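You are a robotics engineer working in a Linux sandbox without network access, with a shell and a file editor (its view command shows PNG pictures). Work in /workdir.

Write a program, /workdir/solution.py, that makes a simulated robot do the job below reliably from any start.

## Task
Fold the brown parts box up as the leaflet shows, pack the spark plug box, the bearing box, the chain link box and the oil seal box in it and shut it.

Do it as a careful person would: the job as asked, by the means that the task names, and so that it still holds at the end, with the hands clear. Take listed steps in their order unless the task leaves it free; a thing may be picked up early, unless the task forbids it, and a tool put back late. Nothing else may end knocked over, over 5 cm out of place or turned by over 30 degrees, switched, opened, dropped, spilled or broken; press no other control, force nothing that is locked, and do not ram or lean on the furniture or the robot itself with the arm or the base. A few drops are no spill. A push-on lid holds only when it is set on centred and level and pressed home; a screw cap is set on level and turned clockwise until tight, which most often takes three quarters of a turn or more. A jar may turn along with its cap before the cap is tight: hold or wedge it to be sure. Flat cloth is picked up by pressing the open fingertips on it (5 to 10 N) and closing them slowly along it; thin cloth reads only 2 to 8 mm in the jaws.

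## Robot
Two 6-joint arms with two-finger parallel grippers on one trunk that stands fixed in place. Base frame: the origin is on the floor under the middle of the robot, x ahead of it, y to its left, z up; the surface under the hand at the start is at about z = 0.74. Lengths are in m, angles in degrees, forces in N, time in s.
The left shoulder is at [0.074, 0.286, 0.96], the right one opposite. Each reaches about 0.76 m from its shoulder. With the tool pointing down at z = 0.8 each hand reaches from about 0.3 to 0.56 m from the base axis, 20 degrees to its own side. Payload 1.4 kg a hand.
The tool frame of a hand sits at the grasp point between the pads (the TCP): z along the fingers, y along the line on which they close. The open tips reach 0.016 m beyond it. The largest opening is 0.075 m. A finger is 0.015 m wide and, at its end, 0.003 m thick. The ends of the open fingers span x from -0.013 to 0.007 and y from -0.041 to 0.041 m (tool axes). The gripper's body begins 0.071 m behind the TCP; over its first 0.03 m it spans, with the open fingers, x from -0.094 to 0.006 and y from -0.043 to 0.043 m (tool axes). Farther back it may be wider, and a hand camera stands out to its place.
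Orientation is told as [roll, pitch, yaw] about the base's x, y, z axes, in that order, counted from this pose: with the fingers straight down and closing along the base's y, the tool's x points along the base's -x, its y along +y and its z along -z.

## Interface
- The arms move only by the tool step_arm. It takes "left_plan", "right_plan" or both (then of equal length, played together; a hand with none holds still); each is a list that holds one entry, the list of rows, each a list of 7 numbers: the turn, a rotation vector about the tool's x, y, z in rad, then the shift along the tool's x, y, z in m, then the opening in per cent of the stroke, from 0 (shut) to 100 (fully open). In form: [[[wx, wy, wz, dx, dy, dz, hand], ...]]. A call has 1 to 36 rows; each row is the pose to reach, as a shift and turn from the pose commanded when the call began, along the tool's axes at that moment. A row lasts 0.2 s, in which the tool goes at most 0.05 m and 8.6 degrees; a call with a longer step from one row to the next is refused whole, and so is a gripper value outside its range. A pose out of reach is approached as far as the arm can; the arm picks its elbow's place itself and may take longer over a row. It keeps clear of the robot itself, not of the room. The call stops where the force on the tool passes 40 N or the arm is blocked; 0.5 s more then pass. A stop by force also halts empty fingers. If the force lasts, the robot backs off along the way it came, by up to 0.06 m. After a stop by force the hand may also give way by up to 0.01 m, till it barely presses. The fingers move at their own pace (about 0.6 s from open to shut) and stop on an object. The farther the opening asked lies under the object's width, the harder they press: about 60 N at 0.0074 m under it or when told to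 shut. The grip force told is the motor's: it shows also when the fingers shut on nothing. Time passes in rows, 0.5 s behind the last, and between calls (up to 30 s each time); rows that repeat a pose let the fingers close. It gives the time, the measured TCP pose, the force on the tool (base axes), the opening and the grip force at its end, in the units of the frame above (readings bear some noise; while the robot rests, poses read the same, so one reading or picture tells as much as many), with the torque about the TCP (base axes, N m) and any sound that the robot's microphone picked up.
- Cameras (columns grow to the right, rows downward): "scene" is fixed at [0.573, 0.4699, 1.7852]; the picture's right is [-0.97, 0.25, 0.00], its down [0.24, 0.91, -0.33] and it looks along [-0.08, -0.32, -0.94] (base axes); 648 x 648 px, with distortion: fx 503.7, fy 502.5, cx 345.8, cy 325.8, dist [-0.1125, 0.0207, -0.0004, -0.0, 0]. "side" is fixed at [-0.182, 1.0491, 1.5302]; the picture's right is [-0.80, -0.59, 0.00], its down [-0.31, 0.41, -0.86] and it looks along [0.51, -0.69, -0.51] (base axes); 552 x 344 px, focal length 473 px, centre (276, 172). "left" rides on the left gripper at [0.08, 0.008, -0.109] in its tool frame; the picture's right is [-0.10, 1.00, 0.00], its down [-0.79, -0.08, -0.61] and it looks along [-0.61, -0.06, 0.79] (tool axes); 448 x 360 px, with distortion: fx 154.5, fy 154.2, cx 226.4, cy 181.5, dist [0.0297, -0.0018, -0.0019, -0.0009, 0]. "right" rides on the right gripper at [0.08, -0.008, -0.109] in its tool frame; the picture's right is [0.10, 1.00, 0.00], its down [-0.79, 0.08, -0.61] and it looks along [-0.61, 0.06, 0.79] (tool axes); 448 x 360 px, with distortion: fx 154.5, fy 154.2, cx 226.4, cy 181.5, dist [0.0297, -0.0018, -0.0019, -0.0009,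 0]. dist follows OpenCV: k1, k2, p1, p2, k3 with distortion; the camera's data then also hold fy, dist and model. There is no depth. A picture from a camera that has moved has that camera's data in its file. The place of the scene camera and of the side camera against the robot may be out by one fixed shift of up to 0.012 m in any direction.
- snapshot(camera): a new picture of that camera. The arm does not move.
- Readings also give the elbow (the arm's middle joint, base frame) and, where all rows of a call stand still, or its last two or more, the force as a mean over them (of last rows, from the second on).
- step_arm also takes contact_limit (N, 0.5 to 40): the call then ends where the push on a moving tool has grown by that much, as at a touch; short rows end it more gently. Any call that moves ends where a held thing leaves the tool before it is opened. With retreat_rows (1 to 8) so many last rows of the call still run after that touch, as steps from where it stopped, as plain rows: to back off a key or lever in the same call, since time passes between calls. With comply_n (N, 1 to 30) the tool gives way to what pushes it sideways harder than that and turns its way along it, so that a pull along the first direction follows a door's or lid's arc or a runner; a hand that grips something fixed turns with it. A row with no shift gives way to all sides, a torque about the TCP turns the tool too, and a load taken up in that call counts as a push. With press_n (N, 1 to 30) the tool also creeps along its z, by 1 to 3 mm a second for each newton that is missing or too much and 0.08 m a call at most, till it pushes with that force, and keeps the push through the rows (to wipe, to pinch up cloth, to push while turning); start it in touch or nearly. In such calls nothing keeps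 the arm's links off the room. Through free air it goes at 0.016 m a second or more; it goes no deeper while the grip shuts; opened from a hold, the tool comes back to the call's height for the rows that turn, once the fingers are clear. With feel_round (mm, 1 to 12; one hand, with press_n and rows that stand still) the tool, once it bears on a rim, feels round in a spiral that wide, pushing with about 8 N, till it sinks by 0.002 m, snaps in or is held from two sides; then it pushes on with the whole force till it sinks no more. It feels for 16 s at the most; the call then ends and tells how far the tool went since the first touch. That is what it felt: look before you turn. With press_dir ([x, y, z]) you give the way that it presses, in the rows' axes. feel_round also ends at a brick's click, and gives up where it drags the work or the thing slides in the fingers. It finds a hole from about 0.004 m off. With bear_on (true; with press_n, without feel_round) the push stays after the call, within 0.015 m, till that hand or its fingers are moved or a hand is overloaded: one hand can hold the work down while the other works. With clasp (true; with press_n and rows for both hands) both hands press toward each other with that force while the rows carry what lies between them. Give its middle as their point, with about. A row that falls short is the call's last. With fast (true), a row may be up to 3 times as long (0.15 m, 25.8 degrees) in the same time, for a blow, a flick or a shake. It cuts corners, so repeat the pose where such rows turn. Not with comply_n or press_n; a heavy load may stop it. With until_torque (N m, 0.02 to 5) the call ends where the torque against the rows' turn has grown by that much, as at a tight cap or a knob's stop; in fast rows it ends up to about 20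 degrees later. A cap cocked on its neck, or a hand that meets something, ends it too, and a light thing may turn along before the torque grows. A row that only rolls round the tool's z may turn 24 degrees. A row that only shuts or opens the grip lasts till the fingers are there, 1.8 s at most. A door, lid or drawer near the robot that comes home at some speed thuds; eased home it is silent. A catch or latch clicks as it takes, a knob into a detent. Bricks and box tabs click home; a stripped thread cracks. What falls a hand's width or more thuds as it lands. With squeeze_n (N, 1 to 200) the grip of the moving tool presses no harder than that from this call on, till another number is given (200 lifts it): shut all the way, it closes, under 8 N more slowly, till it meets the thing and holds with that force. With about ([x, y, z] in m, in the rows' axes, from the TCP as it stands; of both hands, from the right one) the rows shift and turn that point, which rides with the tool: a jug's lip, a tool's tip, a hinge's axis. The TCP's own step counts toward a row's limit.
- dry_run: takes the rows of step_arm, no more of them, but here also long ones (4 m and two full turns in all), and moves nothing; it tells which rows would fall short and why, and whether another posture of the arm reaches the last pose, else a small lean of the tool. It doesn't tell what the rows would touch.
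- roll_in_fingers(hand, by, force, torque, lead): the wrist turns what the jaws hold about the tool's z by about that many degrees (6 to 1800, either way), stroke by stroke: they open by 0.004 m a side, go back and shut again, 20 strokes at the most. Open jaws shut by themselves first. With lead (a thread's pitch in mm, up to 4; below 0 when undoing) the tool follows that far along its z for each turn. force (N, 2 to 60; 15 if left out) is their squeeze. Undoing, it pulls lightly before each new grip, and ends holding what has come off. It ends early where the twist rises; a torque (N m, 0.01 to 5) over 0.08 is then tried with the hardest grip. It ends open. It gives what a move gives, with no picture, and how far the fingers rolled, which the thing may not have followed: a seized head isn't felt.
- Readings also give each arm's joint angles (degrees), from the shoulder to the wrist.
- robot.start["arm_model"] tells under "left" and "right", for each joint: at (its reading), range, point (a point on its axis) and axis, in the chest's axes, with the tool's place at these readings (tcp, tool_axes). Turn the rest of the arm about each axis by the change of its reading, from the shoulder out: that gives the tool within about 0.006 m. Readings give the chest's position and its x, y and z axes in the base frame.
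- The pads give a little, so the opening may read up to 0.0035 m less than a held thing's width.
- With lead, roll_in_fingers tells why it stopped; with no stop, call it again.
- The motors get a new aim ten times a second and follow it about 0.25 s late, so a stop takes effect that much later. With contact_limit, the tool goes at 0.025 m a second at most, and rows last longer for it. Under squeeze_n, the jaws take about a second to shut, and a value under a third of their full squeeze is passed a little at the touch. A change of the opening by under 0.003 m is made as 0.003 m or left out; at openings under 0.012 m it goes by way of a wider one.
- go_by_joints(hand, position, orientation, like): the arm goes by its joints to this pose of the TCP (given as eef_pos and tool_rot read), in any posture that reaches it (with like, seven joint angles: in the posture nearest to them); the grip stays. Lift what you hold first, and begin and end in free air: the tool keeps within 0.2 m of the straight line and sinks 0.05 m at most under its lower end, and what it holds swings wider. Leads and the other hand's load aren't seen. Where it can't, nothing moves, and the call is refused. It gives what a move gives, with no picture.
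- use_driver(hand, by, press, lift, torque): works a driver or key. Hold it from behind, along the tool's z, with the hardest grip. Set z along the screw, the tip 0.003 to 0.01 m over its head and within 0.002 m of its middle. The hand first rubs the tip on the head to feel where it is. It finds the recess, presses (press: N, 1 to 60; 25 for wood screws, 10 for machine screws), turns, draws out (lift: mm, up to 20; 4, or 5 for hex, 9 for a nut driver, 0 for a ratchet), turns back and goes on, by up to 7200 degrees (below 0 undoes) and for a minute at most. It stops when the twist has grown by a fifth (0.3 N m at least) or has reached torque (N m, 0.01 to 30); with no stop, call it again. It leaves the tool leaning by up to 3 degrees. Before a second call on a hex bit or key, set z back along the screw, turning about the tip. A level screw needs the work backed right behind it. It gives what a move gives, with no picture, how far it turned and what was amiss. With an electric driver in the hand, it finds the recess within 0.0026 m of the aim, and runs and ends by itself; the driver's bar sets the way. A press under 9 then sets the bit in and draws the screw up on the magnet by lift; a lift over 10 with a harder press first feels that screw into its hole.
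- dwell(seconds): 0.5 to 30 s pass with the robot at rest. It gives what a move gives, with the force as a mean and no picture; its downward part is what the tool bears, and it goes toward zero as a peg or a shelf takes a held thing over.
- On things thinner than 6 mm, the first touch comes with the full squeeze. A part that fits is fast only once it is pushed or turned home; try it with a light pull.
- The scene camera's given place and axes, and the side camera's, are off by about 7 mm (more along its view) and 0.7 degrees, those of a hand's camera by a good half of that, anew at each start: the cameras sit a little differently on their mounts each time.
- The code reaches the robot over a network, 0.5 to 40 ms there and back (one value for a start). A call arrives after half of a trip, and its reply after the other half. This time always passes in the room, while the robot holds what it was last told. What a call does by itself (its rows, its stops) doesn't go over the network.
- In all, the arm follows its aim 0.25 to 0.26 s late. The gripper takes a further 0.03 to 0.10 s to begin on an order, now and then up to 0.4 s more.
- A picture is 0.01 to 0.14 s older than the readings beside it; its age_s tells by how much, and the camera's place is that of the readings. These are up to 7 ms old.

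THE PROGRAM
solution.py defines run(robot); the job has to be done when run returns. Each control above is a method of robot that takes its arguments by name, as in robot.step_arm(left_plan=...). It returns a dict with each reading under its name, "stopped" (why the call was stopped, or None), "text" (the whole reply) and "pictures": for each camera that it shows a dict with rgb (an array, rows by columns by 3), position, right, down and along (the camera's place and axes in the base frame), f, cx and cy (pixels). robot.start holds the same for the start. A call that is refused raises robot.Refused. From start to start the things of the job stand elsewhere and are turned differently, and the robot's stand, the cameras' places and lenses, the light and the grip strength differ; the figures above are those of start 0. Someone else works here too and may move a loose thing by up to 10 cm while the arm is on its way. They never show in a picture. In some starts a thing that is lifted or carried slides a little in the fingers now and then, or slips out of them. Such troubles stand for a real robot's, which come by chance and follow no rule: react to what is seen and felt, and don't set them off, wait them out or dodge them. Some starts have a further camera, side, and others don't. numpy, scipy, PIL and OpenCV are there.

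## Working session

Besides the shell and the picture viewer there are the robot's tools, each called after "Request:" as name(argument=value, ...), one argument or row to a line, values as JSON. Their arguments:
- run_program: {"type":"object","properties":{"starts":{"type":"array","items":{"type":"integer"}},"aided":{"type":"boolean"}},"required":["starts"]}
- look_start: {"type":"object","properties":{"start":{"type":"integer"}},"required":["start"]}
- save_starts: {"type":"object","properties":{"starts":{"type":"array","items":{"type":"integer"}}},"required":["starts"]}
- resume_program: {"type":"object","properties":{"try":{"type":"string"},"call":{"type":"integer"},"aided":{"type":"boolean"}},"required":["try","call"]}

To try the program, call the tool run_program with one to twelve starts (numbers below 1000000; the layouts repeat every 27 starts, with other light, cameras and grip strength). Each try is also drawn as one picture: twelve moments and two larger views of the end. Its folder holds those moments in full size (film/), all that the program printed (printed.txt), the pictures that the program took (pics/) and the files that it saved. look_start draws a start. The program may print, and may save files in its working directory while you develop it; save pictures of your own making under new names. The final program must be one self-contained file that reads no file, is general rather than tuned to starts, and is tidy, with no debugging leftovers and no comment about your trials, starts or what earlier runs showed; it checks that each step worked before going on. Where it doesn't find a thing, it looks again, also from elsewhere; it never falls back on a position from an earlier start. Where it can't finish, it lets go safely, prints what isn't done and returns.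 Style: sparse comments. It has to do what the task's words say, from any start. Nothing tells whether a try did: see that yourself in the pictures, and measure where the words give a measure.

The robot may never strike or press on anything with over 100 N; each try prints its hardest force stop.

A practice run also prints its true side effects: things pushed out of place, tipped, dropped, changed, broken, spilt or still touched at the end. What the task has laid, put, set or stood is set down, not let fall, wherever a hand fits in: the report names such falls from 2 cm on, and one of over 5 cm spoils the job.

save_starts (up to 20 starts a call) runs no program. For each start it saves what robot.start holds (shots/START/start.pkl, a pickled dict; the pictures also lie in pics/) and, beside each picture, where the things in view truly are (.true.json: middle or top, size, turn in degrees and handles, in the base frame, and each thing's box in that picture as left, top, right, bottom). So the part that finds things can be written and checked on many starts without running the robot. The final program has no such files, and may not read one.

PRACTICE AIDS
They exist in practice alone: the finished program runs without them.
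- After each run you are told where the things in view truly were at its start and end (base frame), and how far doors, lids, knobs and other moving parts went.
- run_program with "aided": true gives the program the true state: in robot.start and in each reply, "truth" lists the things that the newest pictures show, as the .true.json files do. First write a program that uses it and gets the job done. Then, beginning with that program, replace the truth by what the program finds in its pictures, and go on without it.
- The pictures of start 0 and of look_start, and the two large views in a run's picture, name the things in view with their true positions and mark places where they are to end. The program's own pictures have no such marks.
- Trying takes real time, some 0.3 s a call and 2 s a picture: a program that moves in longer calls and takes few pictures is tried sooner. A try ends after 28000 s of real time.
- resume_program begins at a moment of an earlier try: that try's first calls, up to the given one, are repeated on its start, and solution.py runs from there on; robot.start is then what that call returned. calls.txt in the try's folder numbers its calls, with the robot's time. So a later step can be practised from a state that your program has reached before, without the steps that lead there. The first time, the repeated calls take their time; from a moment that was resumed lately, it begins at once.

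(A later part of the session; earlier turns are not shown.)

```bash
cd /workdir && cat src/i_shut.py src/g_place.py
```

```text
from h_fold import *  # build: drop

SLOTS = {"bearing box": (-50, 22), "spark plug box": (-33, -32), "chain link box": (10, 41), "oil seal box": (49, -19)}
LID_STATES = [{"back": 88, "lid": 93, "flap": 86}] + [{"back": back, "lid": lid, "flap": 57} for back, lid in ((48, 40), (35, 8), (12, 38))]


def footprint(T, size):
    return apply(T, corners((-size[0] / 2, -size[1] / 2, 0), (size[0] / 2, size[1] / 2, 0)))


class Packer(Folder):
    def grasp_for(self, T, size):
        """The tool's axes in an item's frame that the arm reaches best, both there and in the box."""
        arm, options = self.arms[RIGHT], []
        for turn in range(0, 360, 90 if size[1] - size[0] < 1 else 180):
            for lean in (20, 10, 0):
                R = rot(Z, turn - 90) @ hand(RIGHT, lean, 0, 90)
                q, miss, off = arm.solve(apply(T, 5 * Z), T[:3, :3] @ R)
                lack = max(0, 8 - self.card_gap(arm.bulk(q, size[0] + 24)[2 * len(FINGER):]))
                options.append((3 * miss + off + lack + abs(lean - 18) * 0.15, R, lean))
        return min(options, key=lambda option: option[0])[1:]

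    def pack(self, name):
        s, arm = RIGHT, self.arms[RIGHT]
        self.place("pack")
        self.park(LEFT)
        if name not in self.items:
            raise Failed(f"the {name} isn't seen")
        for _ in range(4):
            T, size = self.items[name]
            R, lean = self.grasp_for(T, size)
            self.travel(s, Way(apply(T, 65 * Z), T[:3, :3] @ R, opening=min(STROKE, size[0] + 24)))
            self.items[name] = find_item(self.picture(s), name, self.floor, T[:3, 3])
            if not self.items[name]:
                del self.items[name]
                raise Failed(f"the {name} isn't where it was")
            if norm(self.items[name][0][:3, 3] - T[:3, 3]) < 15:
                break
        T, size = self.items.pop(name)
        self.laid.discard(name)
        R, lean = self.grasp_for(T, size)
        self.source = grip = Way(apply(T, 5 * Z), T[:3, :3] @ R, speed=60)
        self.go(s, grip.moved(30 * Z), grip)
        grip.opening = 0
        self.go(s, *[grip] * 6, squeeze_n=12)
        if abs(arm.width - size[0] + 1) > 5:
            raise Failed(f"the {name} isn't in the fingers")

        def slot(up=0):
            return self.way((*SLOTS[name], THICK + 5 + up), hand(s, lean, 0, 90))

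        arm.load = size[1] / 2 + 5
        self.go(s, grip.moved(90 * Z))
        self.travel(s, slot(95))
        self.stay(s)
        if abs(arm.width - size[0] + 1) > 5:
            arm.load = 0
            raise Failed(f"the {name} has left the fingers")
        self.set_down(slot())
        self.laid.add(name)
        self.items[name] = find_item(self.picture(s), name, self.floor, slot().point)
        self.note_packed()

    def set_down(self, way):
        arm = self.arms[RIGHT]

        def at(up, **options):
            return Way(way.point + up * Z, way.R, **options)

        self.go(RIGHT, at(85), at(17), at(0, speed=40), at(0, push=-3 * Z))
        arm.load = 0
        self.go(RIGHT, *[at(0, opening=arm.width + 9)] * 3, at(80, speed=100))
        self.go(RIGHT, at(80, opening=STROKE), squeeze_n=200)

    def note_packed(self):
        """Counts the items as packed that were set down clear of where the wings and the flap come in."""
        for name, item in list(self.items.items()):
            if item and (name in self.laid or self.attempt > 1):
                x, y, _ = apply(inv(self.B), footprint(*item)).T
                if np.abs(x).max() < 87 and -54 < y.min() and y.max() < 68:
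                    self.packed.add(name)
            if not item or name in self.packed:
                del self.items[name]

    def follow(self, side, at, legs, force, most):
        """Pushes along legs of angles, each time as much harder as the tip had lagged behind."""
        for leg in legs:
            self.go(side, *[at(a, force) for a in leg])
            way = at(leg[-1], 1)
            force = np.clip(force + 0.8 * self.arms[side].lacking(way, way.push), 0.1, most)

    def hoist(self):
        """Swings the lid up by its flap, so that it stays off the table for a finger to get under it."""
        self.place("hoist", "wing")
        s, R, outward = LEAD, hand(LEAD, 52, 15), LEAD * self.B[:3, 0]

        def at(a, force=0, gap=0):
            return self.pushing({"back": a}, "flap", s * 58, 280, R, force, gap, 90)

        self.park(HELP)
        self.travel(s, at(self.angles["back"], gap=12).moved(45 * outward + 15 * Z))
        self.stay(s)
        first = self.angles["back"]
        self.go(s, at(first, gap=12).moved(45 * outward), at(first, gap=8), at(first), *[at(a, 1.5) for a in np.linspace(first + 5, 60, 7)])
        self.go(s, *map(at, (50, 40, 30, 19)), at(19, gap=12), at(19, gap=12).moved(45 * outward))
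        self.look(s, expect={"back": 12})
        if self.angles["back"] < 7:
            raise Failed("the lid stays on the table")

    def crease(self, name):
        """One hand presses the lid flat while the other bends the flap or a wing over."""
        s = LEAD if name == "flap" else name[1]
        if name == "flap":
            x, y, legs = s * 58, 294, [(40, 50, 60), (70, 80, 90), (100,), (108, 108)]
        else:
            x, y, legs = s * 124, 205, [(40, 50, 60), (70, 85, 100), (115, 130, 145), (160, 170, 176)]

        def at(a, force):
            R = hand(s, between(a, (30, 120), (42, 25)), 20)
            if name == "flap":
                R = hand(s, between(a, (30, 90), (55, 45)), between(a, (0, 60), (22, 12)))
            return self.pushing({"back": 0, "lid": 0, name: a}, name, x, y, R, force)

        def press(a, up=0, force=0):
            return self.way(on_card({"back": a}, "lid", 0, 170, -THICK - up), hand(-s, 28, 22), opening=0, push=-force * Z, speed=80)

        if self.angles["back"] < 7:
            self.hoist()
        self.place(*(("flap",) if name == "flap" else ()), "wing", "hoist")
        outward = s * self.B[:3, 0]
        self.travel(s, at(0, 0).moved(max(38, 112 - abs(x)) * outward + 20 * Z))
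        self.travel(-s, press(self.angles["back"], 45))
        self.stay(s)
        first = self.angles["back"]
        self.move({s: [at(0, 0).moved(30 * outward + 6 * Z), at(0, 0).moved(Z)], -s: [press(first, 25), press(first, 10)]})
        self.go(-s, *map(press, np.linspace(first, 0, 5)), press(0, force=18))
        self.follow(s, at, legs, 5, 10 if name == "flap" else 14)
        most = legs[-1][-1]
        if name != "flap":
            self.go(s, *[at(most, 14)] * 2)
        ways = [at(a, 0) for a in range(most - 15, int(0.55 * most - 25), -15)]
        self.go(s, *ways, ways[-1].moved(40 * outward + 30 * Z))
        self.go(-s, press(0), press(0, 70))
        self.look(s, expect={name: 0.59 * most - 9, "back": 3})

    def ajar(self):
        return 180 - self.angles["back"] - self.angles["lid"]

    def on_lid(self, ajar, force, along=0, reach=45, gap=0, speed=60):
        way = self.pushing({"back": 87, "lid": 93 - ajar}, "lid", LEAD * 25, 122.7 + reach, hand(LEAD, 38), force, gap, speed)
        way.push = way.push + along * self.B[:3, 1]
        return way

    def bring_over(self):
        """Swings the lid over until its wings are in, while the other hand holds the box down by a wall."""
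        s, wall, Rw = LEAD, vec(HELP * 87, -45, 52), hand(HELP, 55, 10)

        def at(a, force, gap=0):
            R, back = hand(s, between(a, (90, 152, 175), (55, 38, 15)), between(a, (10, 80), (15, 0))), min(a - bent, 90)
            # A lid that has been bent before would curl up if it were pushed near its end.
            y = between(a, (35, 80, 135, 152), (180, 180, 180, 213) if bent > 15 else (208, 240, 240, 213))
            return self.pushing({"back": back, "lid": a - back}, "lid", s * between(back, (60, 90), (78, 15)), y, R, force, gap, 80)

        if self.angles["back"] < 7:
            self.hoist()
        self.place("shut", slack=4 + 20 * self.attempt)
        self.look(s, expect=self.now("back", "lid") if self.attempt else None)
        bent, outward = max(0, self.angles["lid"]), s * self.B[:3, 0]
        self.travel(s, at(180 - self.ajar(), 0, 4 + bent / 4).moved(45 * outward + 15 * Z))
        self.travel(HELP, self.way(wall + (HELP * 10, 0, 30), Rw, opening=0))
        self.stay(s)
        first = 180 - self.ajar()
        self.go(HELP, self.way(wall + 3 * Z, Rw, speed=60), self.way(wall, Rw, push=-26 * Z))
        behind = at(first, 0, 4 + bent / 4)
        self.go(s, behind.moved(40 * outward), behind, *[at(a, between(a, (80, 100), (1.5, 2))) for a in np.arange(first, 135, 10)])
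        self.spoil("over")  # build: drop
        self.follow(s, at, [(138, 145), (152,)], 2.5, 8)
        self.look(*BOTH, expect={"back": 90, "lid": 60})
        self.go(s, *[self.on_lid(30, 150 / r, 80 / r, r) for r in (75, 60, 45)], self.on_lid(30, 3.5))
        self.go(HELP, self.way(wall, Rw), self.way(wall + (HELP * 45, -15, 20), Rw))
        self.look(*BOTH, expect={"back": 90, "lid": 58})
        if not 15 < self.ajar() < 45:
            raise Failed("the wings haven't gone in")

    def tuck(self):
        """Carries the flap's edge in over the front wall with a finger, and lowers the lid onto it."""
        R, ajar, inside = hand(HELP, 35, 20, 90), self.ajar(), -55 + 2 * self.attempt

        def edge(a, force=0, off=0):
            _, y, z = on_card({"back": 87, "lid": 93 - ajar, "flap": a}, "flap", 0, 301)
            return self.way((0, min(y - off, inside), max(z - 6, 62)), R, push=(0, force, -0.2 * force), speed=60)

        def holding(z, force):
            return self.way((0, inside, z), R, push=force * Y, speed=40)

        bends = np.linspace(self.angles["flap"], ajar + 78, 5)
        self.travel(HELP, edge(bends[0], off=24))
        self.move({LEAD: [self.on_lid(30, 3.5 + 0.6 * k, -0.4 * k) for k in range(5)], HELP: [edge(a, 1.2 * k) for k, a in enumerate(bends)]})
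        self.spoil("tuck")  # build: drop
        force = 4.5
        for ajar, press, z in ((28, 6, 66), (25, 8, 61)):
            self.move({LEAD: [self.on_lid(ajar, press, -2, speed=20)], HELP: [holding(z, force)]})
            force = np.clip(force + 0.8 * self.arms[HELP].lacking(holding(z, 0), self.B[:3, 1]), 2, 10)
        self.note("held")  # build: drop
        self.move({LEAD: [self.on_lid(a, press, -2, speed=20) for a, press in ((25, 8), (19, 14), (13, 17))],
                   HELP: [holding(z, force) for z in (61, 59, 58)]})
        self.note("down")  # build: drop
        self.move({LEAD: [self.on_lid(13, 12)] * 3, HELP: [self.way(p, R) for p in ((0, inside - 4, 62), (0, -80, 68), (HELP * 10, -85, 105))]})

    def shut(self):
        self.creased = True
        if self.ajar() > 20:
            self.bring_over()
            self.tuck()
        else:
            self.travel(LEAD, self.on_lid(self.ajar(), 0, gap=40))
            self.stay(LEAD)
        self.note("alone")  # build: drop
        flush = 2 - 3 * self.attempt
        self.follow(LEAD, lambda a, force: self.on_lid(a, force, speed=30), [(7,), (flush,), (flush,), (flush, flush)], 9, 22)
        self.note("pressed")  # build: drop
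        self.go(LEAD, *[self.on_lid(0, 0, gap=gap) for gap in (0, 15, 70)])
        self.park(*BOTH)
        self.inspect(*LID_STATES)
        if self.ajar() > 6:
            raise Failed("the lid has sprung up")
from f_bench import *  # build: drop

# The left hand leads, because the board with the small boxes is in the right one's way.
LEAD, HELP = LEFT, RIGHT
TCP = vec(0, 0, 0)
TOOL = np.vstack([FINGER, HAND, (-43, 0, -205, 50)])


def probes(sides, *postures):
    """Postures (x toward the hand's own side, y, z, its lean, how much the lean matters) of these hands in the box frame."""
    return [(s, (s * x, y, z), hand(s, *lean), weight) for s in sides for x, y, z, lean, weight in postures]


WORK = {
    "side": [*probes(BOTH, (160, 0, 3, (8,), 3), (158, 0, 10, (28, 6), 1)),
             *probes([HELP], (60, 0, 3, (32, 10), 1)), *probes([LEAD], (10, 0, 3, (22, 10), 1))],
    "front ear": probes(BOTH, (110, -120, 20, (32, 15, -10), 0.5), (35, 45, 3, (18, 10), 1)),
    "front": [*probes([LEAD], (55, -195, 20, (16, 16, 90), 1), (55, -40, 20, (16, 3, 90), 3), (55, -68, 10, (16, -14, 90), 1),
                      (96, 0, 15, (0, -3), 1)),
              *probes([HELP], (39, 22, 3, (23, 3, 30), 3), (122, 0, 35, (28, 6), 1))],
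    "back ear": probes(BOTH, (110, 125, 20, (32,), 0.5), (55, 80, 33, (8,), 1), (35, -30, 3, (18, 10), 1)),
    "back": [*probes([LEAD], (96, 0, 15, (0, 40), 1), (96, 35, 65, (0, -10), 1), (148, 205, 4, (48, 12), 0.3), (156, 200, 55, (48, 12), 0.3)),
             *probes([HELP], (35, -35, 3, (22, 15, 45), 1))],
    "pack": probes([RIGHT], (-55, 22, 10, (20, 0, 90), 3), (-35, -32, 10, (20, 0, 90), 3)),
    "hoist": probes([LEAD], (103, 280, 10, (52, 15), 0.5), (58, 235, 130, (52, 15), 0.2)),
    "flap": [*probes([LEAD], (58, 294, 4, (55, 22), 0.5), (110, 294, 20, (55, 22), 0.5)), *probes([HELP], (0, 175, 3, (28, 22), 0.5))],
    "wing": probes(BOTH, (160, 205, 20, (42, 20), 0.5), (124, 205, 4, (42, 20), 0.5), (0, 175, 3, (28, 22), 0.5)),
    "shut": [*probes([LEAD], (120, 208, 7, (55, 15), 0.5), (25, 38, 78, (38,), 1)),
             *probes([HELP], (97, -45, 52, (55, 10), 1), (0, -100, 80, (35, 20, 90), 1))],
}


class Mover(Bench):
    """Finds a place where the hands can do a piece of work on the box, and slides the box there."""

    def card_spheres(self, margin):
        points = carry(frames_of(np.eye(4), self.angles), RIM_PANEL, RIM)[::4]
        return np.c_[points, np.full(len(points), margin)]

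    def crowding(self, places, spheres, hands=False):
        """For each place (x, y, yaw), how badly these spheres of the box frame would lack room."""
        x, y, yaw = np.array(places, float).T[..., None]
        a, b, z, r = spheres.T
        points = np.dstack(np.broadcast_arrays(x + a * cos(yaw) - b * sin(yaw), y + a * sin(yaw) + b * cos(yaw), z + TABLE))
        body = np.maximum(points[..., 0] - 175, points[..., 2] - 890) if hands else np.inf
        return (r - np.minimum(self.clearance(points), body)).max(1).clip(0)

    def strain(self, place, work, starts):
        """How far the arms would fall short of a work's postures, or lack room in them, with the box at this place."""
        B, total = flat_pose(*place), 0
        for i, (side, point, R, weight) in enumerate(WORK[work]):
            arm = self.arms[side]
            starts[work, i], miss, lean = arm.solve(apply(B, point), B[:3, :3] @ R, TIP, starts.get((work, i)))
            spheres = arm.bulk(starts[work, i])[2 * len(FINGER):]
            lack = (spheres[:, 3] + 18 - self.clearance(spheres[:, :3])).max().clip(0)
            total += miss ** 2 + weight * (lean / 3) ** 2 + lack ** 2 / 8
        return total

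    def better_place(self, works, slack):
        """The best place for the first work, with some regard to the later ones, unless the present one is nearly as good."""
        shares, card, starts = {**dict.fromkeys(works, 0.15), works[0]: 1}, self.card_spheres(14), {}
        tools = {work: np.vstack([np.c_[(TOOL[:, :3] - TIP) @ R.T + point, TOOL[:, 3] + 6] for _, point, R, _ in WORK[work]]) for work in works}

        def costs(places, allowed=0):
            x, y, yaw = places.T
            lacks = [(1, self.crowding(places, card)), (1, self.edge + 62 - x)]
            lacks += [(share, self.crowding(places, tools[work], True)) for work, share in shares.items()]
            if "pack" in shares:
                # The raised lid must not hang over the small boxes.
                lacks.append((shares["pack"], self.crowding(places, card * (1, 1, 0, 0) + (0, 0, 42, 32))))
            oddness = (wrap(yaw + 90) / 10) ** 2 + (y / 100) ** 2 + ((x - 390) / 80) ** 2
            return oddness + sum(share * (lack - allowed).clip(0) ** 2 / 4 for share, lack in lacks)

        def cost(place, limit=np.inf, allowed=0):
            total = costs(place[None], allowed)[0]
            for work, share in shares.items():
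                total += share * self.strain(place, work, starts) if total < limit else 0
            return total

        needed, least = cost(vec(*self.B[:2, 3], yaw_of(self.B)), allowed=7) - slack, np.inf
        if needed <= 0:
            return None
        starts.clear()
        for yaw, x in itertools.product((-90, -80, -100, -70, -110), range(280, 520, 20)):
            places = np.array([(x, y, yaw) for y in range(-40, 300, 8)], float)
            place = places[costs(places).argmin()]
            if (total := cost(place, least)) < least:
                least, best = total, place
        for size in (16, 16, 16, 8, 8, 4):
            for step in itertools.product((0, -size, size), (0, -size, size), (0, -size / 4, size / 4)):
                if (total := cost(best + step, least)) < least - 0.3:
                    least, best = total, best + step
        return best if least < needed else None

    def track_to(self, place):
        """Places through which the box slides to the given one, clear of what lies round it."""
        start = vec(*self.B[:2, 3], place[2] - wrap(place[2] - yaw_of(self.B)))
        line = np.linspace(start, place, int(max(norm((place - start) * (1, 1, 3.5)) / 25, 1)) + 1)
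        grid = np.array(list(itertools.product(np.arange(-120, 121, 10.0), repeat=2)))
        card, hops = self.card_spheres(45), norm(grid[:, None] - grid) ** 2
        cost, came = np.where(norm(grid) == 0, 0, np.inf), []
        for x, y, yaw in line[1:]:
            places = np.c_[grid + (x, y), np.full(len(grid), yaw)]
            came.append((cost + hops).argmin(1))
            lack = self.crowding(places, card)
            cost = (cost + hops).min(1) + lack ** 2 + 30 * (lack - 31).clip(0) ** 2 + 5 * (self.edge + 50 - places[:, 0]).clip(0) ** 2
        k = norm(grid).argmin()
        for point, source in zip(line[:0:-1], came[::-1]):
            point[:2] += grid[k]
            k = source[k]
        return line

    def drag(self, track):
        """Slides the flat blank along the first part of a track, under a fingertip of each hand."""
        track = track[np.abs(track[:, 2] - track[0, 2]) <= 50]
        across = rot(Z, -track[:, 2].mean()) @ Y
        R, spots = {s: AHEAD @ hand(s, 15, 10) for s in BOTH}, {}
        for s in BOTH:
            spots[s] = THICK * Z + min((-s * r * across for r in (120, 110, 85)),
                                       key=lambda p: max(-8, min(beyond(panel[3], p) for panel in PANELS.values())))

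        def at(s, place, up=0, **options):
            return Way(apply(flat_pose(*place), spots[s]) + up * Z, R[s], **options)

        for s in BOTH:
            self.travel(s, at(s, track[0], 60, opening=0))
        self.stay(*BOTH)
        self.move({s: [at(s, track[0], 10), at(s, track[0], speed=40), at(s, track[0], push=-10 * Z)] for s in BOTH})
        pull = dict.fromkeys(BOTH, 8)
        for s in BOTH:
            spots[s][2] = self.here(s)[2]
        for a, b in zip(track, track[1:]):
            ahead = {s: unit(at(s, b).point - at(s, a).point) for s in BOTH}
            self.move({s: [at(s, b, push=pull[s] * ahead[s] - 8 * Z, speed=100)] for s in BOTH})
            pull = {s: np.clip(pull[s] + 0.7 * self.arms[s].lacking(at(s, b), ahead[s]), 2, 16) for s in BOTH}
        self.move({s: [at(s, b, push=pull[s] * ahead[s] - 8 * Z), at(s, b, push=-8 * Z), at(s, b), at(s, b, 70)] for s in BOTH})
        self.B = flat_pose(*track[-1])
        self.look(*BOTH)

    def stay(self, *sides, expect=None):
        """Looks once more before the hands come down."""
        before = self.B
        self.look(*sides, expect=expect)
        if apart(before, self.B) > 20:
            raise Failed("the box has moved")

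    def take_wall(self, R):
        """Grips a side wall from above, and gives the point that is held."""
        grip = vec(LEAD * 96.5, -35 if self.angles["lid"] > 15 else 0, 39 if self.packed else 31.5)
        self.park(HELP)
        self.travel(LEAD, self.way(grip + 65 * Z, R, TCP, 32))
        self.stay(LEAD)
        wall = turn_about(*hinge(("side", LEAD)), self.angles["side", LEAD] - 90)
        self.go(LEAD, *[self.way(apply(wall, grip + up * Z), wall[:3, :3] @ R, TCP, speed=100) for up in (40, 0)])
        self.go(LEAD, *[self.way(grip, R, TCP, 0)] * 5, squeeze_n=30)
        if not 0.8 < self.arms[LEAD].width < 7:
            raise Failed("the side wall isn't in the fingers")
        return grip

    def leave_wall(self, grip, R):
        self.go(LEAD, *[self.way(grip + up * Z, R, TCP, 30) for up in (0, 0, 70)], squeeze_n=200)

    def shift(self, track):
        R, ways = hand(LEAD, 0, 8), []
        grip = self.take_wall(R)
        for place in track[1:]:
            self.B = flat_pose(*place)
            ways.append(self.way(grip, R, TCP, speed=100))
        self.go(LEAD, *ways)
        self.leave_wall(grip, R)
        self.look(LEAD)

    def place(self, *works, slack=10):
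        for strokes in range(9):
            goal = self.better_place(works, slack + 2 * strokes)
            if goal is None:
                return
            if self.angles["side", LEAD] > 60:
                self.shift(self.track_to(goal))
            else:
                self.drag(self.track_to(goal))
        raise Failed("the box won't go to its place")
```

```bash
cd /workdir && cat src/d_eye.py src/e_table.py
```

```text
from c_arm import *  # build: drop

WARMTH, SHADE = 0, 1


def finger_points(opening, sides=(-1, 1)):
    z = np.arange(16, -72, -2.0)
    thick, rear = np.interp(-z, [-16, 0, 20, 38, 55, 71], [1.4, 3.9, 8.7, 16, 26, 26]), np.maximum(z - 19, -70)
    return np.vstack([np.c_[x + 0 * z, s * (opening / 2 + y) + 0 * z, z]
                      for s in sides for x in (8, rear, (8 + rear) / 2) for y in (0, thick)])


def corners(low, high):
    return np.array(list(itertools.product(*zip(low, high))), float)


def along_outline(outline, step):
    """Points along an anticlockwise outline, and the outward direction at each."""
    points, outward = [], []
    for a, b in zip(np.array(outline, float), np.roll(outline, -1, 0)):
        n, (dx, dy) = int(norm(b - a) / step), unit(b - a)
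        points += [(*(a + (k + 0.5) / n * (b - a)), 0) for k in range(n)]
        outward += [(dy, -dx, 0)] * n
    return np.array(points), np.array(outward)


class Picture:
    """A picture with the believed pose of its camera, which may be out by slack (degrees, mm) about pivot."""

    def __init__(self, data, T, slack, pivot=None):
        self.data, self.slack, self.pivot = data, slack, T[:3, 3] if pivot is None else pivot
        self.T, self.believed, self.change, self.cast = T, T, np.zeros(6), 0
        self.focal, self.centre = vec(data["f"], data.get("fy", data["f"])), vec(data["cx"], data["cy"])
        self.dist = data.get("dist", np.zeros(5))
        self.rgb = cv2.GaussianBlur(data["rgb"].astype("f4"), (0, 0), 0.7)
        total = self.rgb.sum(-1) + 30
        self.warmth = (self.rgb[..., 0] - self.rgb[..., 2]) / total / 0.03
        self.tones = np.dstack([self.warmth, total / cv2.GaussianBlur(total, (0, 0), 6) / 0.12])
        self.robot = np.full(total.shape, 1e6, "f4")
        self.robot[:3] = self.robot[-3:] = self.robot[:, :3] = self.robot[:, -3:] = 0

    def project(self, points, T=None):
        c = apply(inv(self.T if T is None else T), points)
        x, y = np.moveaxis(c[..., :2] / np.maximum(c[..., 2:], 1), -1, 0)
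        k1, k2, p1, p2, k3 = self.dist
        r = np.minimum(x * x + y * y, 4)
        s = 1 + r * (k1 + r * (k2 + r * k3))
        return self.centre + self.focal * np.stack([x * s + 2 * p1 * x * y + p2 * (r + 2 * x * x),
                                                    y * s + p1 * (r + 2 * y * y) + 2 * p2 * x * y], -1)

    def rays(self, pixels):
        lens = np.array([[self.focal[0], 0, self.centre[0]], [0, self.focal[1], self.centre[1]], [0, 0, 1]])
        flat = cv2.undistortPoints(np.asarray(pixels, float).reshape(-1, 1, 2), lens, vec(*self.dist))[:, 0]
        return unit(np.c_[flat, np.ones(len(flat))]) @ self.T[:3, :3].T

    def on_plane(self, pixels, z):
        rays = self.rays(pixels)
        return self.T[:3, 3] + rays * (z - self.T[2, 3]) / np.minimum(rays[:, 2:], -1e-3)

    def correct(self, change):
        self.change = change
        self.T = pose(None, self.pivot) @ nudge(change) @ pose(None, -self.pivot) @ self.believed

    def shift_by(self, D):
        D = D @ self.T @ inv(self.believed)
        self.correct(np.r_[rotvec(D[:3, :3]), apply(D, self.pivot) - self.pivot])

    def at(self, image, pixels):
        u, v = np.moveaxis(np.clip(pixels + 0.5, 0, np.array(image.shape[1::-1]) - 1).astype(int), -1, 0)
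        return image[v, u]

    def hide_spheres(self, spheres):
        height, width = self.robot.shape
        grid = np.dstack(np.meshgrid(np.arange(1.5, width, 4), np.arange(1.5, height, 4)))
        centres, radii = spheres[:, :3] - self.T[:3, 3], spheres[:, 3] + 8
        far = self.rays(grid) @ centres.T
        far = np.where((far > 0) & (norm(centres) ** 2 - far ** 2 < radii ** 2), far - radii - 20, 1e6).min(1)
        self.robot = np.minimum(self.robot, cv2.resize(far.astype("f4").reshape(grid.shape[:2]), (width, height), interpolation=cv2.INTER_NEAREST))

    def hide_hull(self, points):
        hull = cv2.convexHull(self.project(points).clip(-2000, 2000).astype("i4"))
        cv2.fillConvexPoly(self.robot, hull, 0)
        cv2.polylines(self.robot, [hull], True, 0, 7)

    def normals(self, points, outward, along):
        pixels = self.project(points)
        normal = unit(self.project(points + along) - pixels)[:, ::-1] * (1, -1)
        return pixels, normal * np.sign(((self.project(points + outward) - pixels) * normal).sum(1))[:, None]

    def steps(self, pixels, normal, reach):
        """How each tone falls across an edge, for every half pixel that the edge may lie off its place."""
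        offsets = np.arange(-reach - 1, reach + 1.1, 0.5)
        grid = (pixels[:, None] + offsets[:, None] * normal[:, None]).astype("f4")
        side = 1.5 * (normal[:, None, ::-1] * (1, -1)).astype("f4")
        tones = sum(cv2.remap(self.tones, grid + k * side, None, cv2.INTER_LINEAR, borderMode=cv2.BORDER_REPLICATE)
                    for k in (-1, 0, 1)) / 3
        return offsets[2:-2], (tones[:, :-4] - tones[:, 4:]) * (self.at(self.robot, grid[:, 2:-2]) > 0)[..., None]

    def search(self, tone, points, outward, along, middle, span, turn):
        """Where on the table an outline with a higher tone inside fits best, and how well, from 0 to 1."""
        x, y, yaw = middle
        for step, twist in ((12, 6), (4, 2), (1.5, 0.7)):
            blur = max(1, 0.55 * step * self.focal[0] / norm(self.T[:3, 3] - (x, y, TABLE)))
            fall = -2 * np.dstack(np.gradient(cv2.GaussianBlur(tone, (0, 0), 1))[::-1])
            fall *= ((self.robot > 1e5) / (norm(fall) + 1))[..., None]
            fall = cv2.GaussianBlur(fall, (0, 0), blur)
            ticks = [np.arange(-(s // step), s // step + 1) * step for s in np.broadcast_to(span, 2)]
            grid = np.array([(x + dx, y + dy, TABLE) for dx in ticks[0] for dy in ticks[1]])
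            found = []
            for a in yaw + np.arange(-(turn // twist), turn // twist + 1) * twist:
                p, *directions = np.array([points, outward, along]) @ rot(Z, a).T
                normal = self.normals(p + (x, y, TABLE), *directions)[1]
                score = (self.at(fall, self.project(grid[:, None] + p)) * normal).sum(-1).mean(-1)
                found.append((score.max(), *grid[score.argmax(), :2], a))
            (fit, x, y, yaw), span, turn = max(found), 1.2 * step, 1.2 * twist
        return flat_pose(x, y, yaw), fit


RIMS = [along_outline(PANELS[name][3], 7) for name in PANELS]
RIM_PANEL = np.concatenate([[i] * len(points) for i, (points, _) in enumerate(RIMS)])
RIM, RIM_OUT = np.vstack([points for points, _ in RIMS]) + MID * Z, np.vstack([out for _, out in RIMS])
BORDERS = np.array([np.resize(np.c_[out[:, :2], -(points * out).sum(1)][np.unique(out, True, axis=0)[1]], (6, 3))
                    for points, out in (along_outline(PANELS[name][3], 3) for name in PANELS)])


def frames_of(B, angles):
    return B @ np.array(list(fold(angles).values()))


def carry(frames, panel, points):
    return np.einsum("nij,nj->ni", frames[panel, :3, :3], points) + frames[panel, :3, 3]


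def first_hit(frames, eye, targets):
    """The panel that each ray from the eye meets first, and how far off."""
    origin = np.einsum("kj,kji->ki", eye - frames[:, :3, 3], frames[:, :3, :3])
    rays = unit(targets - eye) @ frames[:, :3, :3]
    far = (MID - origin[:, 2:]) / (rays[..., 2] + 1e-9)
    hits = origin[:, None, :2] + far[..., None] * rays[..., :2]
    inside = (hits @ BORDERS[..., :2].transpose(0, 2, 1) + BORDERS[:, None, :, 2] < 0).all(-1)
    far = np.where(inside & (far > 0), far, np.inf)
    return far.argmin(0), far.min(0)


def best_peak(offsets, steps):
    """For each row of steps, where its best peak lies and how clear it is, from 0 to 1."""
    steps = steps.clip(0)
    peak = np.pad((steps[:, 1:-1] >= steps[:, :-2]) & (steps[:, 1:-1] > steps[:, 2:]), ((0, 0), (1, 1)))
    clear = peak * steps / (1 + steps) * np.exp(-0.3 * (offsets / offsets[-1]) ** 2)
    i, k = np.arange(len(steps)), clear.argmax(1).clip(1, len(offsets) - 2)
    bend = np.maximum(2 * steps[i, k] - steps[i, k - 1] - steps[i, k + 1], 1e-6)
    return offsets[k] + (0.25 * (steps[i, k + 1] - steps[i, k - 1]) / bend).clip(-0.5, 0.5), clear[i, k]


class Edges:
    """The edges of the card that a picture should show, each with the step in tone expected across it."""

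    def __init__(self, picture, frames, masked=True):
        self.picture, eye = picture, picture.T[:3, 3]
        points = carry(frames, RIM_PANEL, RIM)
        keep = picture.at(picture.robot, picture.project(points)) > (norm(points - eye) if masked else -1e3)
        panel, points = RIM_PANEL[keep], points[keep]
        R, view, depth = frames[panel, :3, :3], unit(points - eye), norm(points - eye)
        out = np.einsum("nij,nj->ni", R, RIM_OUT[keep])
        along = cross(out, R[..., 2])
        aside = cross(along, view)
        slant = norm(aside)
        aside = unit(aside) * np.sign((aside * out).sum(1))[:, None]
        behind, far = first_hit(frames, eye, points + 5 * aside)
        faces = frames[:, :3, 2] * np.sign(((eye - frames[:, :3, 3]) * frames[:, :3, 2]).sum(1))[:, None]
        own, other, self.free = faces[panel], faces[behind], np.isinf(far)
        crease = ~self.free & (np.abs(far - depth) < 9)
        beside = eye + unit(points + 5 * aside - eye) * far.clip(0, 1e4)[:, None]
        level = ((own * other).sum(1) > 0.93) & (np.abs(((beside - points) * own).sum(1)) < 5)
        points += MID * (self.free[:, None] * own * np.sign((own * aside).sum(1))[:, None] + crease[:, None] * (own + other))
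        keep = (first_hit(frames, eye, points)[1] > depth - 5) & (far > depth - 9) & ~level & (slant > 0.3)
        brighter = own[:, 2] - other[:, 2]
        self.sign = (np.sign(brighter) * (np.abs(brighter) > 0.4))[keep]
        self.panel, self.free, self.out, self.along = panel[keep], self.free[keep], aside[keep], along[keep]
        self.points = points[keep]
        self.local = np.einsum("nj,nji->ni", self.points - frames[self.panel, :3, 3], R[keep])

    def find(self, reach):
        """Looks for each edge across its place; gives how clearly it shows, from 0 to 1."""
        if not len(self.points):
            self.target = self.normal = np.zeros((0, 2))
            self.clear = np.zeros(0)
            return self.clear
        pixels, self.normal = self.picture.normals(self.points, self.out, self.along)
        offsets, steps = self.picture.steps(pixels, self.normal, reach)
        sign = self.sign[:, None]
        shade = np.where(sign, sign * steps[..., SHADE], 0.7 * np.abs(steps[..., SHADE]))
        off, self.clear = best_peak(offsets, np.where(self.free[:, None], steps[..., WARMTH], shade))
        self.target = pixels + off[:, None] * self.normal
        return self.clear

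    def misses(self, frames):
        pixels = self.picture.project(carry(frames, self.panel, self.local))
        return ((pixels - self.target) * self.normal).sum(1)


def agreement(pictures, B, angles, reach=2):
    frames = frames_of(B, angles)
    return np.concatenate([Edges(picture, frames).find(reach) for picture in pictures])


def align(pictures, B, angles, slack=(0.001, 0.001), loose=None, reaches=(6, 3, 2)):
    """Fits the box's place, the loose hinges and the cameras' poses to the edges in the pictures."""
    loose = loose or {}
    scales = np.r_[slack[1], slack[1], slack[0], list(loose.values()), np.repeat([p.slack for p in pictures], 3)]

    def state(u):
        x = u * scales
        for picture, change in zip(pictures, x[3 + len(loose):].reshape(-1, 6)):
            picture.correct(change)
        return (flat_pose(B[0, 3] + x[0], B[1, 3] + x[1], yaw_of(B) + x[2]),
                {**angles, **{name: angles[name] + d for name, d in zip(loose, x[3:])}})

    def misses(u):
        frames = frames_of(*state(u))
        return np.concatenate([e.misses(frames) for e in edges])

    u = np.concatenate([np.zeros(3 + len(loose)), *[picture.change for picture in pictures]]) / scales
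    for reach in reaches:
        frames = frames_of(*state(u))
        edges = [Edges(picture, frames) for picture in pictures]
        trust = (np.concatenate([e.find(reach) for e in edges]) - 0.25).clip(0)
        miss = misses(u)
        J = np.array([misses(u + 0.01 * d) - miss for d in np.eye(len(u))]).T / 0.01
        step = np.zeros(len(u))
        for width in np.geomspace(reach, max(0.7, reach / 4), 6):
            weight = 0.5 * trust / (1 + ((miss + J @ step) / width) ** 2) ** 2
            step = -np.linalg.solve(J.T * weight @ J + np.eye(len(u)), J.T * weight @ miss + u)
        u += step
    return state(u)


def finger_edges(opening):
    """Points on the fingers' outline as the hand's camera sees it, with the outward and the running direction."""
    outer = [(8.4, 1.35, 14), (8.5, 2.65, 8), (8.6, 3.9, 0), (8.7, 4.95, -6), (8.8, 5.85, -12), (8.9, 8.65, -20),
             (9, 12.35, -29), (9.1, 15.95, -38)]
    inner = [(-6.1, 0, 13), (-11.4, 0, 7), (-16.6, 0, 1), (-20.6, 0, -5), (-24.4, 0, -11), (-28.3, 0, -17), (-32.2, 0, -23)]
    rows = [((6, y, 17), Z, Y) for y in (0.9, 1.3)]
    for line, outward in ((outer, Y), (inner * int(opening > 40), -Y)):
        for a, b in zip(np.array(line), line[1:]):
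            rows += [(a + t * (b - a), outward, unit(b - a)) for t in (0, 0.33, 0.66)]
    rows = np.array(rows) + [Y * opening / 2, 0 * Y, 0 * Y]
    return np.vstack([rows, rows * (1, -1, 1)]).transpose(1, 0, 2)


def fit_mount(told, shots):
    """The camera's pose in the tool frame, from the fingers in its pictures; shots holds (data, opening)."""
    pictures = [(Picture(data, told, None), *finger_edges(opening)) for data, opening in shots]
    x = np.zeros(6)
    for reach in (10, 6, 3, 2):
        found = []
        for picture, points, outward, along in pictures:
            picture.T = told @ nudge(x)
            pixels, normal = picture.normals(points, outward, along)
            offsets, steps = picture.steps(pixels, normal, reach)
            off, clear = best_peak(offsets, -steps[..., SHADE])
            found.append((picture, points, pixels + off[:, None] * normal, normal * (clear > 0.55)[:, None]))

        def misses(x):
            return np.concatenate([((picture.project(points, told @ nudge(x)) - target) * normal).sum(1)
                                   for picture, points, target, normal in found] + [x * (3, 3, 3, 0.08, 0.08, 0.08)])

        x = least_squares(misses, x, loss="soft_l1", f_scale=0.4).x
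    return told @ nudge(x)
from d_eye import *  # build: drop

BOARD, BOARD_THICK = (180, 240), 9
LEAFLET, LEAFLET_LEAN = (305, 428), 30
ITEMS = {"bearing box": (46, 46, 18), "spark plug box": (23, 88, 22),
         "chain link box": (36, 60, 18), "oil seal box": (50, 54, 17)}
HUES = {"bearing box": (-0.33, 0.4), "spark plug box": (0.18, -0.9), "chain link box": (0.88, -0.13),
        "oil seal box": (-0.42, -0.36), "rag": (0.72, -0.5), "card": (0.19, -0.31), "dim card": (0.33, -0.52),
        "dark card": (0.48, -0.8), "grey": (0, -0.03)}
PALEST = {"bearing box": 0.5, "oil seal box": 0.6, "chain link box": 0.65}


def rectangle(a, b):
    return [(-a / 2, -b / 2), (a / 2, -b / 2), (a / 2, b / 2), (-a / 2, b / 2)]


def find_card(picture, B, angles, span, turn):
    """Searches round B for the card's outline against the table."""
    edges = Edges(picture, frames_of(B, angles), masked=False)
    pick = np.flatnonzero(edges.free)
    pick = pick[::max(1, len(pick) // 70)]
    local = apply(inv(B), edges.points[pick]), edges.out[pick] @ B[:3, :3], edges.along[pick] @ B[:3, :3]
    return picture.search(picture.warmth, *local, (B[0, 3], B[1, 3], yaw_of(B)), span, turn)


def find_board(picture):
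    points, outward = along_outline(rectangle(*BOARD), 15)
    return picture.search(picture.warmth, points + 7 * Z, outward, cross(outward, Z), (450, -230, 0), (200, 240), 90)


def find_leaflet(picture):
    """Leaves the top edge out, which a cupboard may hide."""
    points, outward = along_outline(rectangle(*LEAFLET), 20)
    points, outward = points[points[:, 0] < 100], outward[points[:, 0] < 100]
    paper, R = cv2.morphologyEx(np.log(picture.rgb[..., 1] + 10) / 0.2, cv2.MORPH_CLOSE, np.ones((5, 5))), rot(Y, LEAFLET_LEAN - 90)
    return picture.search(paper, (points + (LEAFLET[0] / 2, 0, 0)) @ R.T, outward @ R.T, cross(outward, Z) @ R.T,
                          (650, 560, 0), (190, 230), 42)


def find_table_edge(picture):
    """The farthest line across the whole view at which the table may end toward the robot."""
    xs = np.arange(160, 350, 3.0)
    grid = np.dstack([*np.meshgrid(xs, np.arange(-350, 650, 10.0)), np.full((100, len(xs)), TABLE)])
    pixels = picture.project(grid)
    tones = picture.at(picture.tones, pixels)
    steps = cv2.dilate(norm(tones[:, 3:] - tones[:, :-3]), np.ones((1, 3)))
    strength = np.ma.median(np.ma.masked_where(picture.at(picture.robot, pixels)[:, 3:] < 1e5, steps), 0).filled(0)
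    return xs[3:][strength >= min(1.2, 0.7 * strength.max())].max() - 8


def hues(picture):
    logs = np.log(picture.rgb + 10)
    return logs[..., [0, 2]] - logs[..., 1:2]


def colour_cast(picture, B):
    """How far the flat blank's hue in a picture lies off that of card."""
    pixels = picture.project(apply(B, [(x, y, THICK) for x in range(-80, 81, 10) for y in range(-160, 240, 10)]))
    return np.median(picture.at(hues(picture), pixels[picture.at(picture.robot, pixels) > 1e5]), 0) - HUES["card"]


def likeness(picture, name):
    """For each pixel, from -1 to 1, how much more it has a thing's colour than any other."""
    hue = hues(picture) - picture.cast
    colours = {key: vec(*colour) for key, colour in HUES.items()}
    own = colours.pop(name)
    nearest = own * (hue @ own / (own @ own)).clip(PALEST.get(name, 1), 1.5)[..., None]
    other = np.min([norm(hue - colour) for colour in colours.values()], 0)
    return ((other - norm(hue - nearest)) / 0.12).clip(-0.7, 1) * (picture.robot > 1e5)


def patches(like):
    """The outlines of the patches of a colour, the largest first."""
    mask = cv2.morphologyEx((cv2.GaussianBlur(like, (0, 0), 1.2) > 0.25).astype("u1"), cv2.MORPH_CLOSE, np.ones((3, 3)))
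    contours = cv2.findContours(mask, cv2.RETR_EXTERNAL, cv2.CHAIN_APPROX_NONE)[0]
    return [c[:, 0] for c in sorted(contours, key=cv2.contourArea, reverse=True)[:8]]


def find_rag(picture):
    """A sphere round the rag, if there is one."""
    redness = (hues(picture) - picture.cast)[..., 0] * (picture.robot > 1e5)
    for patch in patches(redness - 0.27)[:1]:
        (x, y), radius = cv2.minEnclosingCircle(picture.on_plane(patch, TABLE + 20)[:, :2].astype("f4"))
        if 60 < radius < 220:
            return vec(x, y, TABLE, 0.9 * radius)
    return vec(0, 0, 0, 0)


def find_item(picture, name, floor, near=None):
    """The pose and the extents (short, long, high) of a small box that lies on whatever has the height floor(x, y)."""
    like, (a, b, c), found = likeness(picture, name), ITEMS[name], []
    for patch in patches(like):
        middle = (patch.min(0) + patch.max(0)) // 2
        x, y, z = picture.on_plane(middle, TABLE + 20)[0]
        scale = picture.focal[0] / norm(picture.T[:3, 3] - (x, y, z))
        area = cv2.contourArea(cv2.convexHull(patch)) / scale ** 2
        if not (0.25 * a * c < area < 8 * a * b and 150 < x < 850 and abs(y) < 650) or (near is not None and norm(near[:2] - (x, y)) > 130):
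            continue
        low = (middle - 1.3 * b * scale).astype(int).clip(0)
        window = like[low[1]:middle[1] + int(1.3 * b * scale), low[0]:middle[0] + int(1.3 * b * scale)]
        for size, likely in (((a, b, c), 1), ((c, b, a), 0.7), ((c, a, b), 0.6))[:3 if scale > 0.55 else 1]:
            shape = corners((-size[0] / 2, -size[1] / 2, 0), (size[0] / 2, size[1] / 2, size[2]))

            def cover(u):
                hull = cv2.convexHull((16 * (picture.project(apply(flat_pose(*u, floor(x, y)), shape)) - low)).astype("i4"))
                return cv2.fillConvexPoly(np.zeros(window.shape, "u1"), hull, 255, cv2.LINE_AA, 4)

            def misfit(u):
                return -(cover(u) * window).sum() / 255

            start = min((vec(x, y, yaw) for yaw in range(0, 180, 15)), key=misfit)
            for step in (8, 3):
                simplex = start + np.vstack([np.zeros(3), np.diag([step, step, 2 * step])])
                start = minimize(misfit, start, method="Nelder-Mead", options={"initial_simplex": simplex, "xatol": 0.4, "fatol": 9}).x
            inside = cover(start)
            ring = cv2.dilate(inside, np.ones((3, 3)), iterations=max(2, int(8 * scale))) - inside
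            contrast = np.average(window.clip(0), weights=inside + 1e-9) - np.average(window.clip(0), weights=ring + 1e-9)
            if contrast > 0.35:
                found.append((likely * misfit(start) / scale ** 2, flat_pose(*start, floor(x, y)), vec(*size)))
    return min(found, key=lambda f: f[0])[1:] if found else None
```

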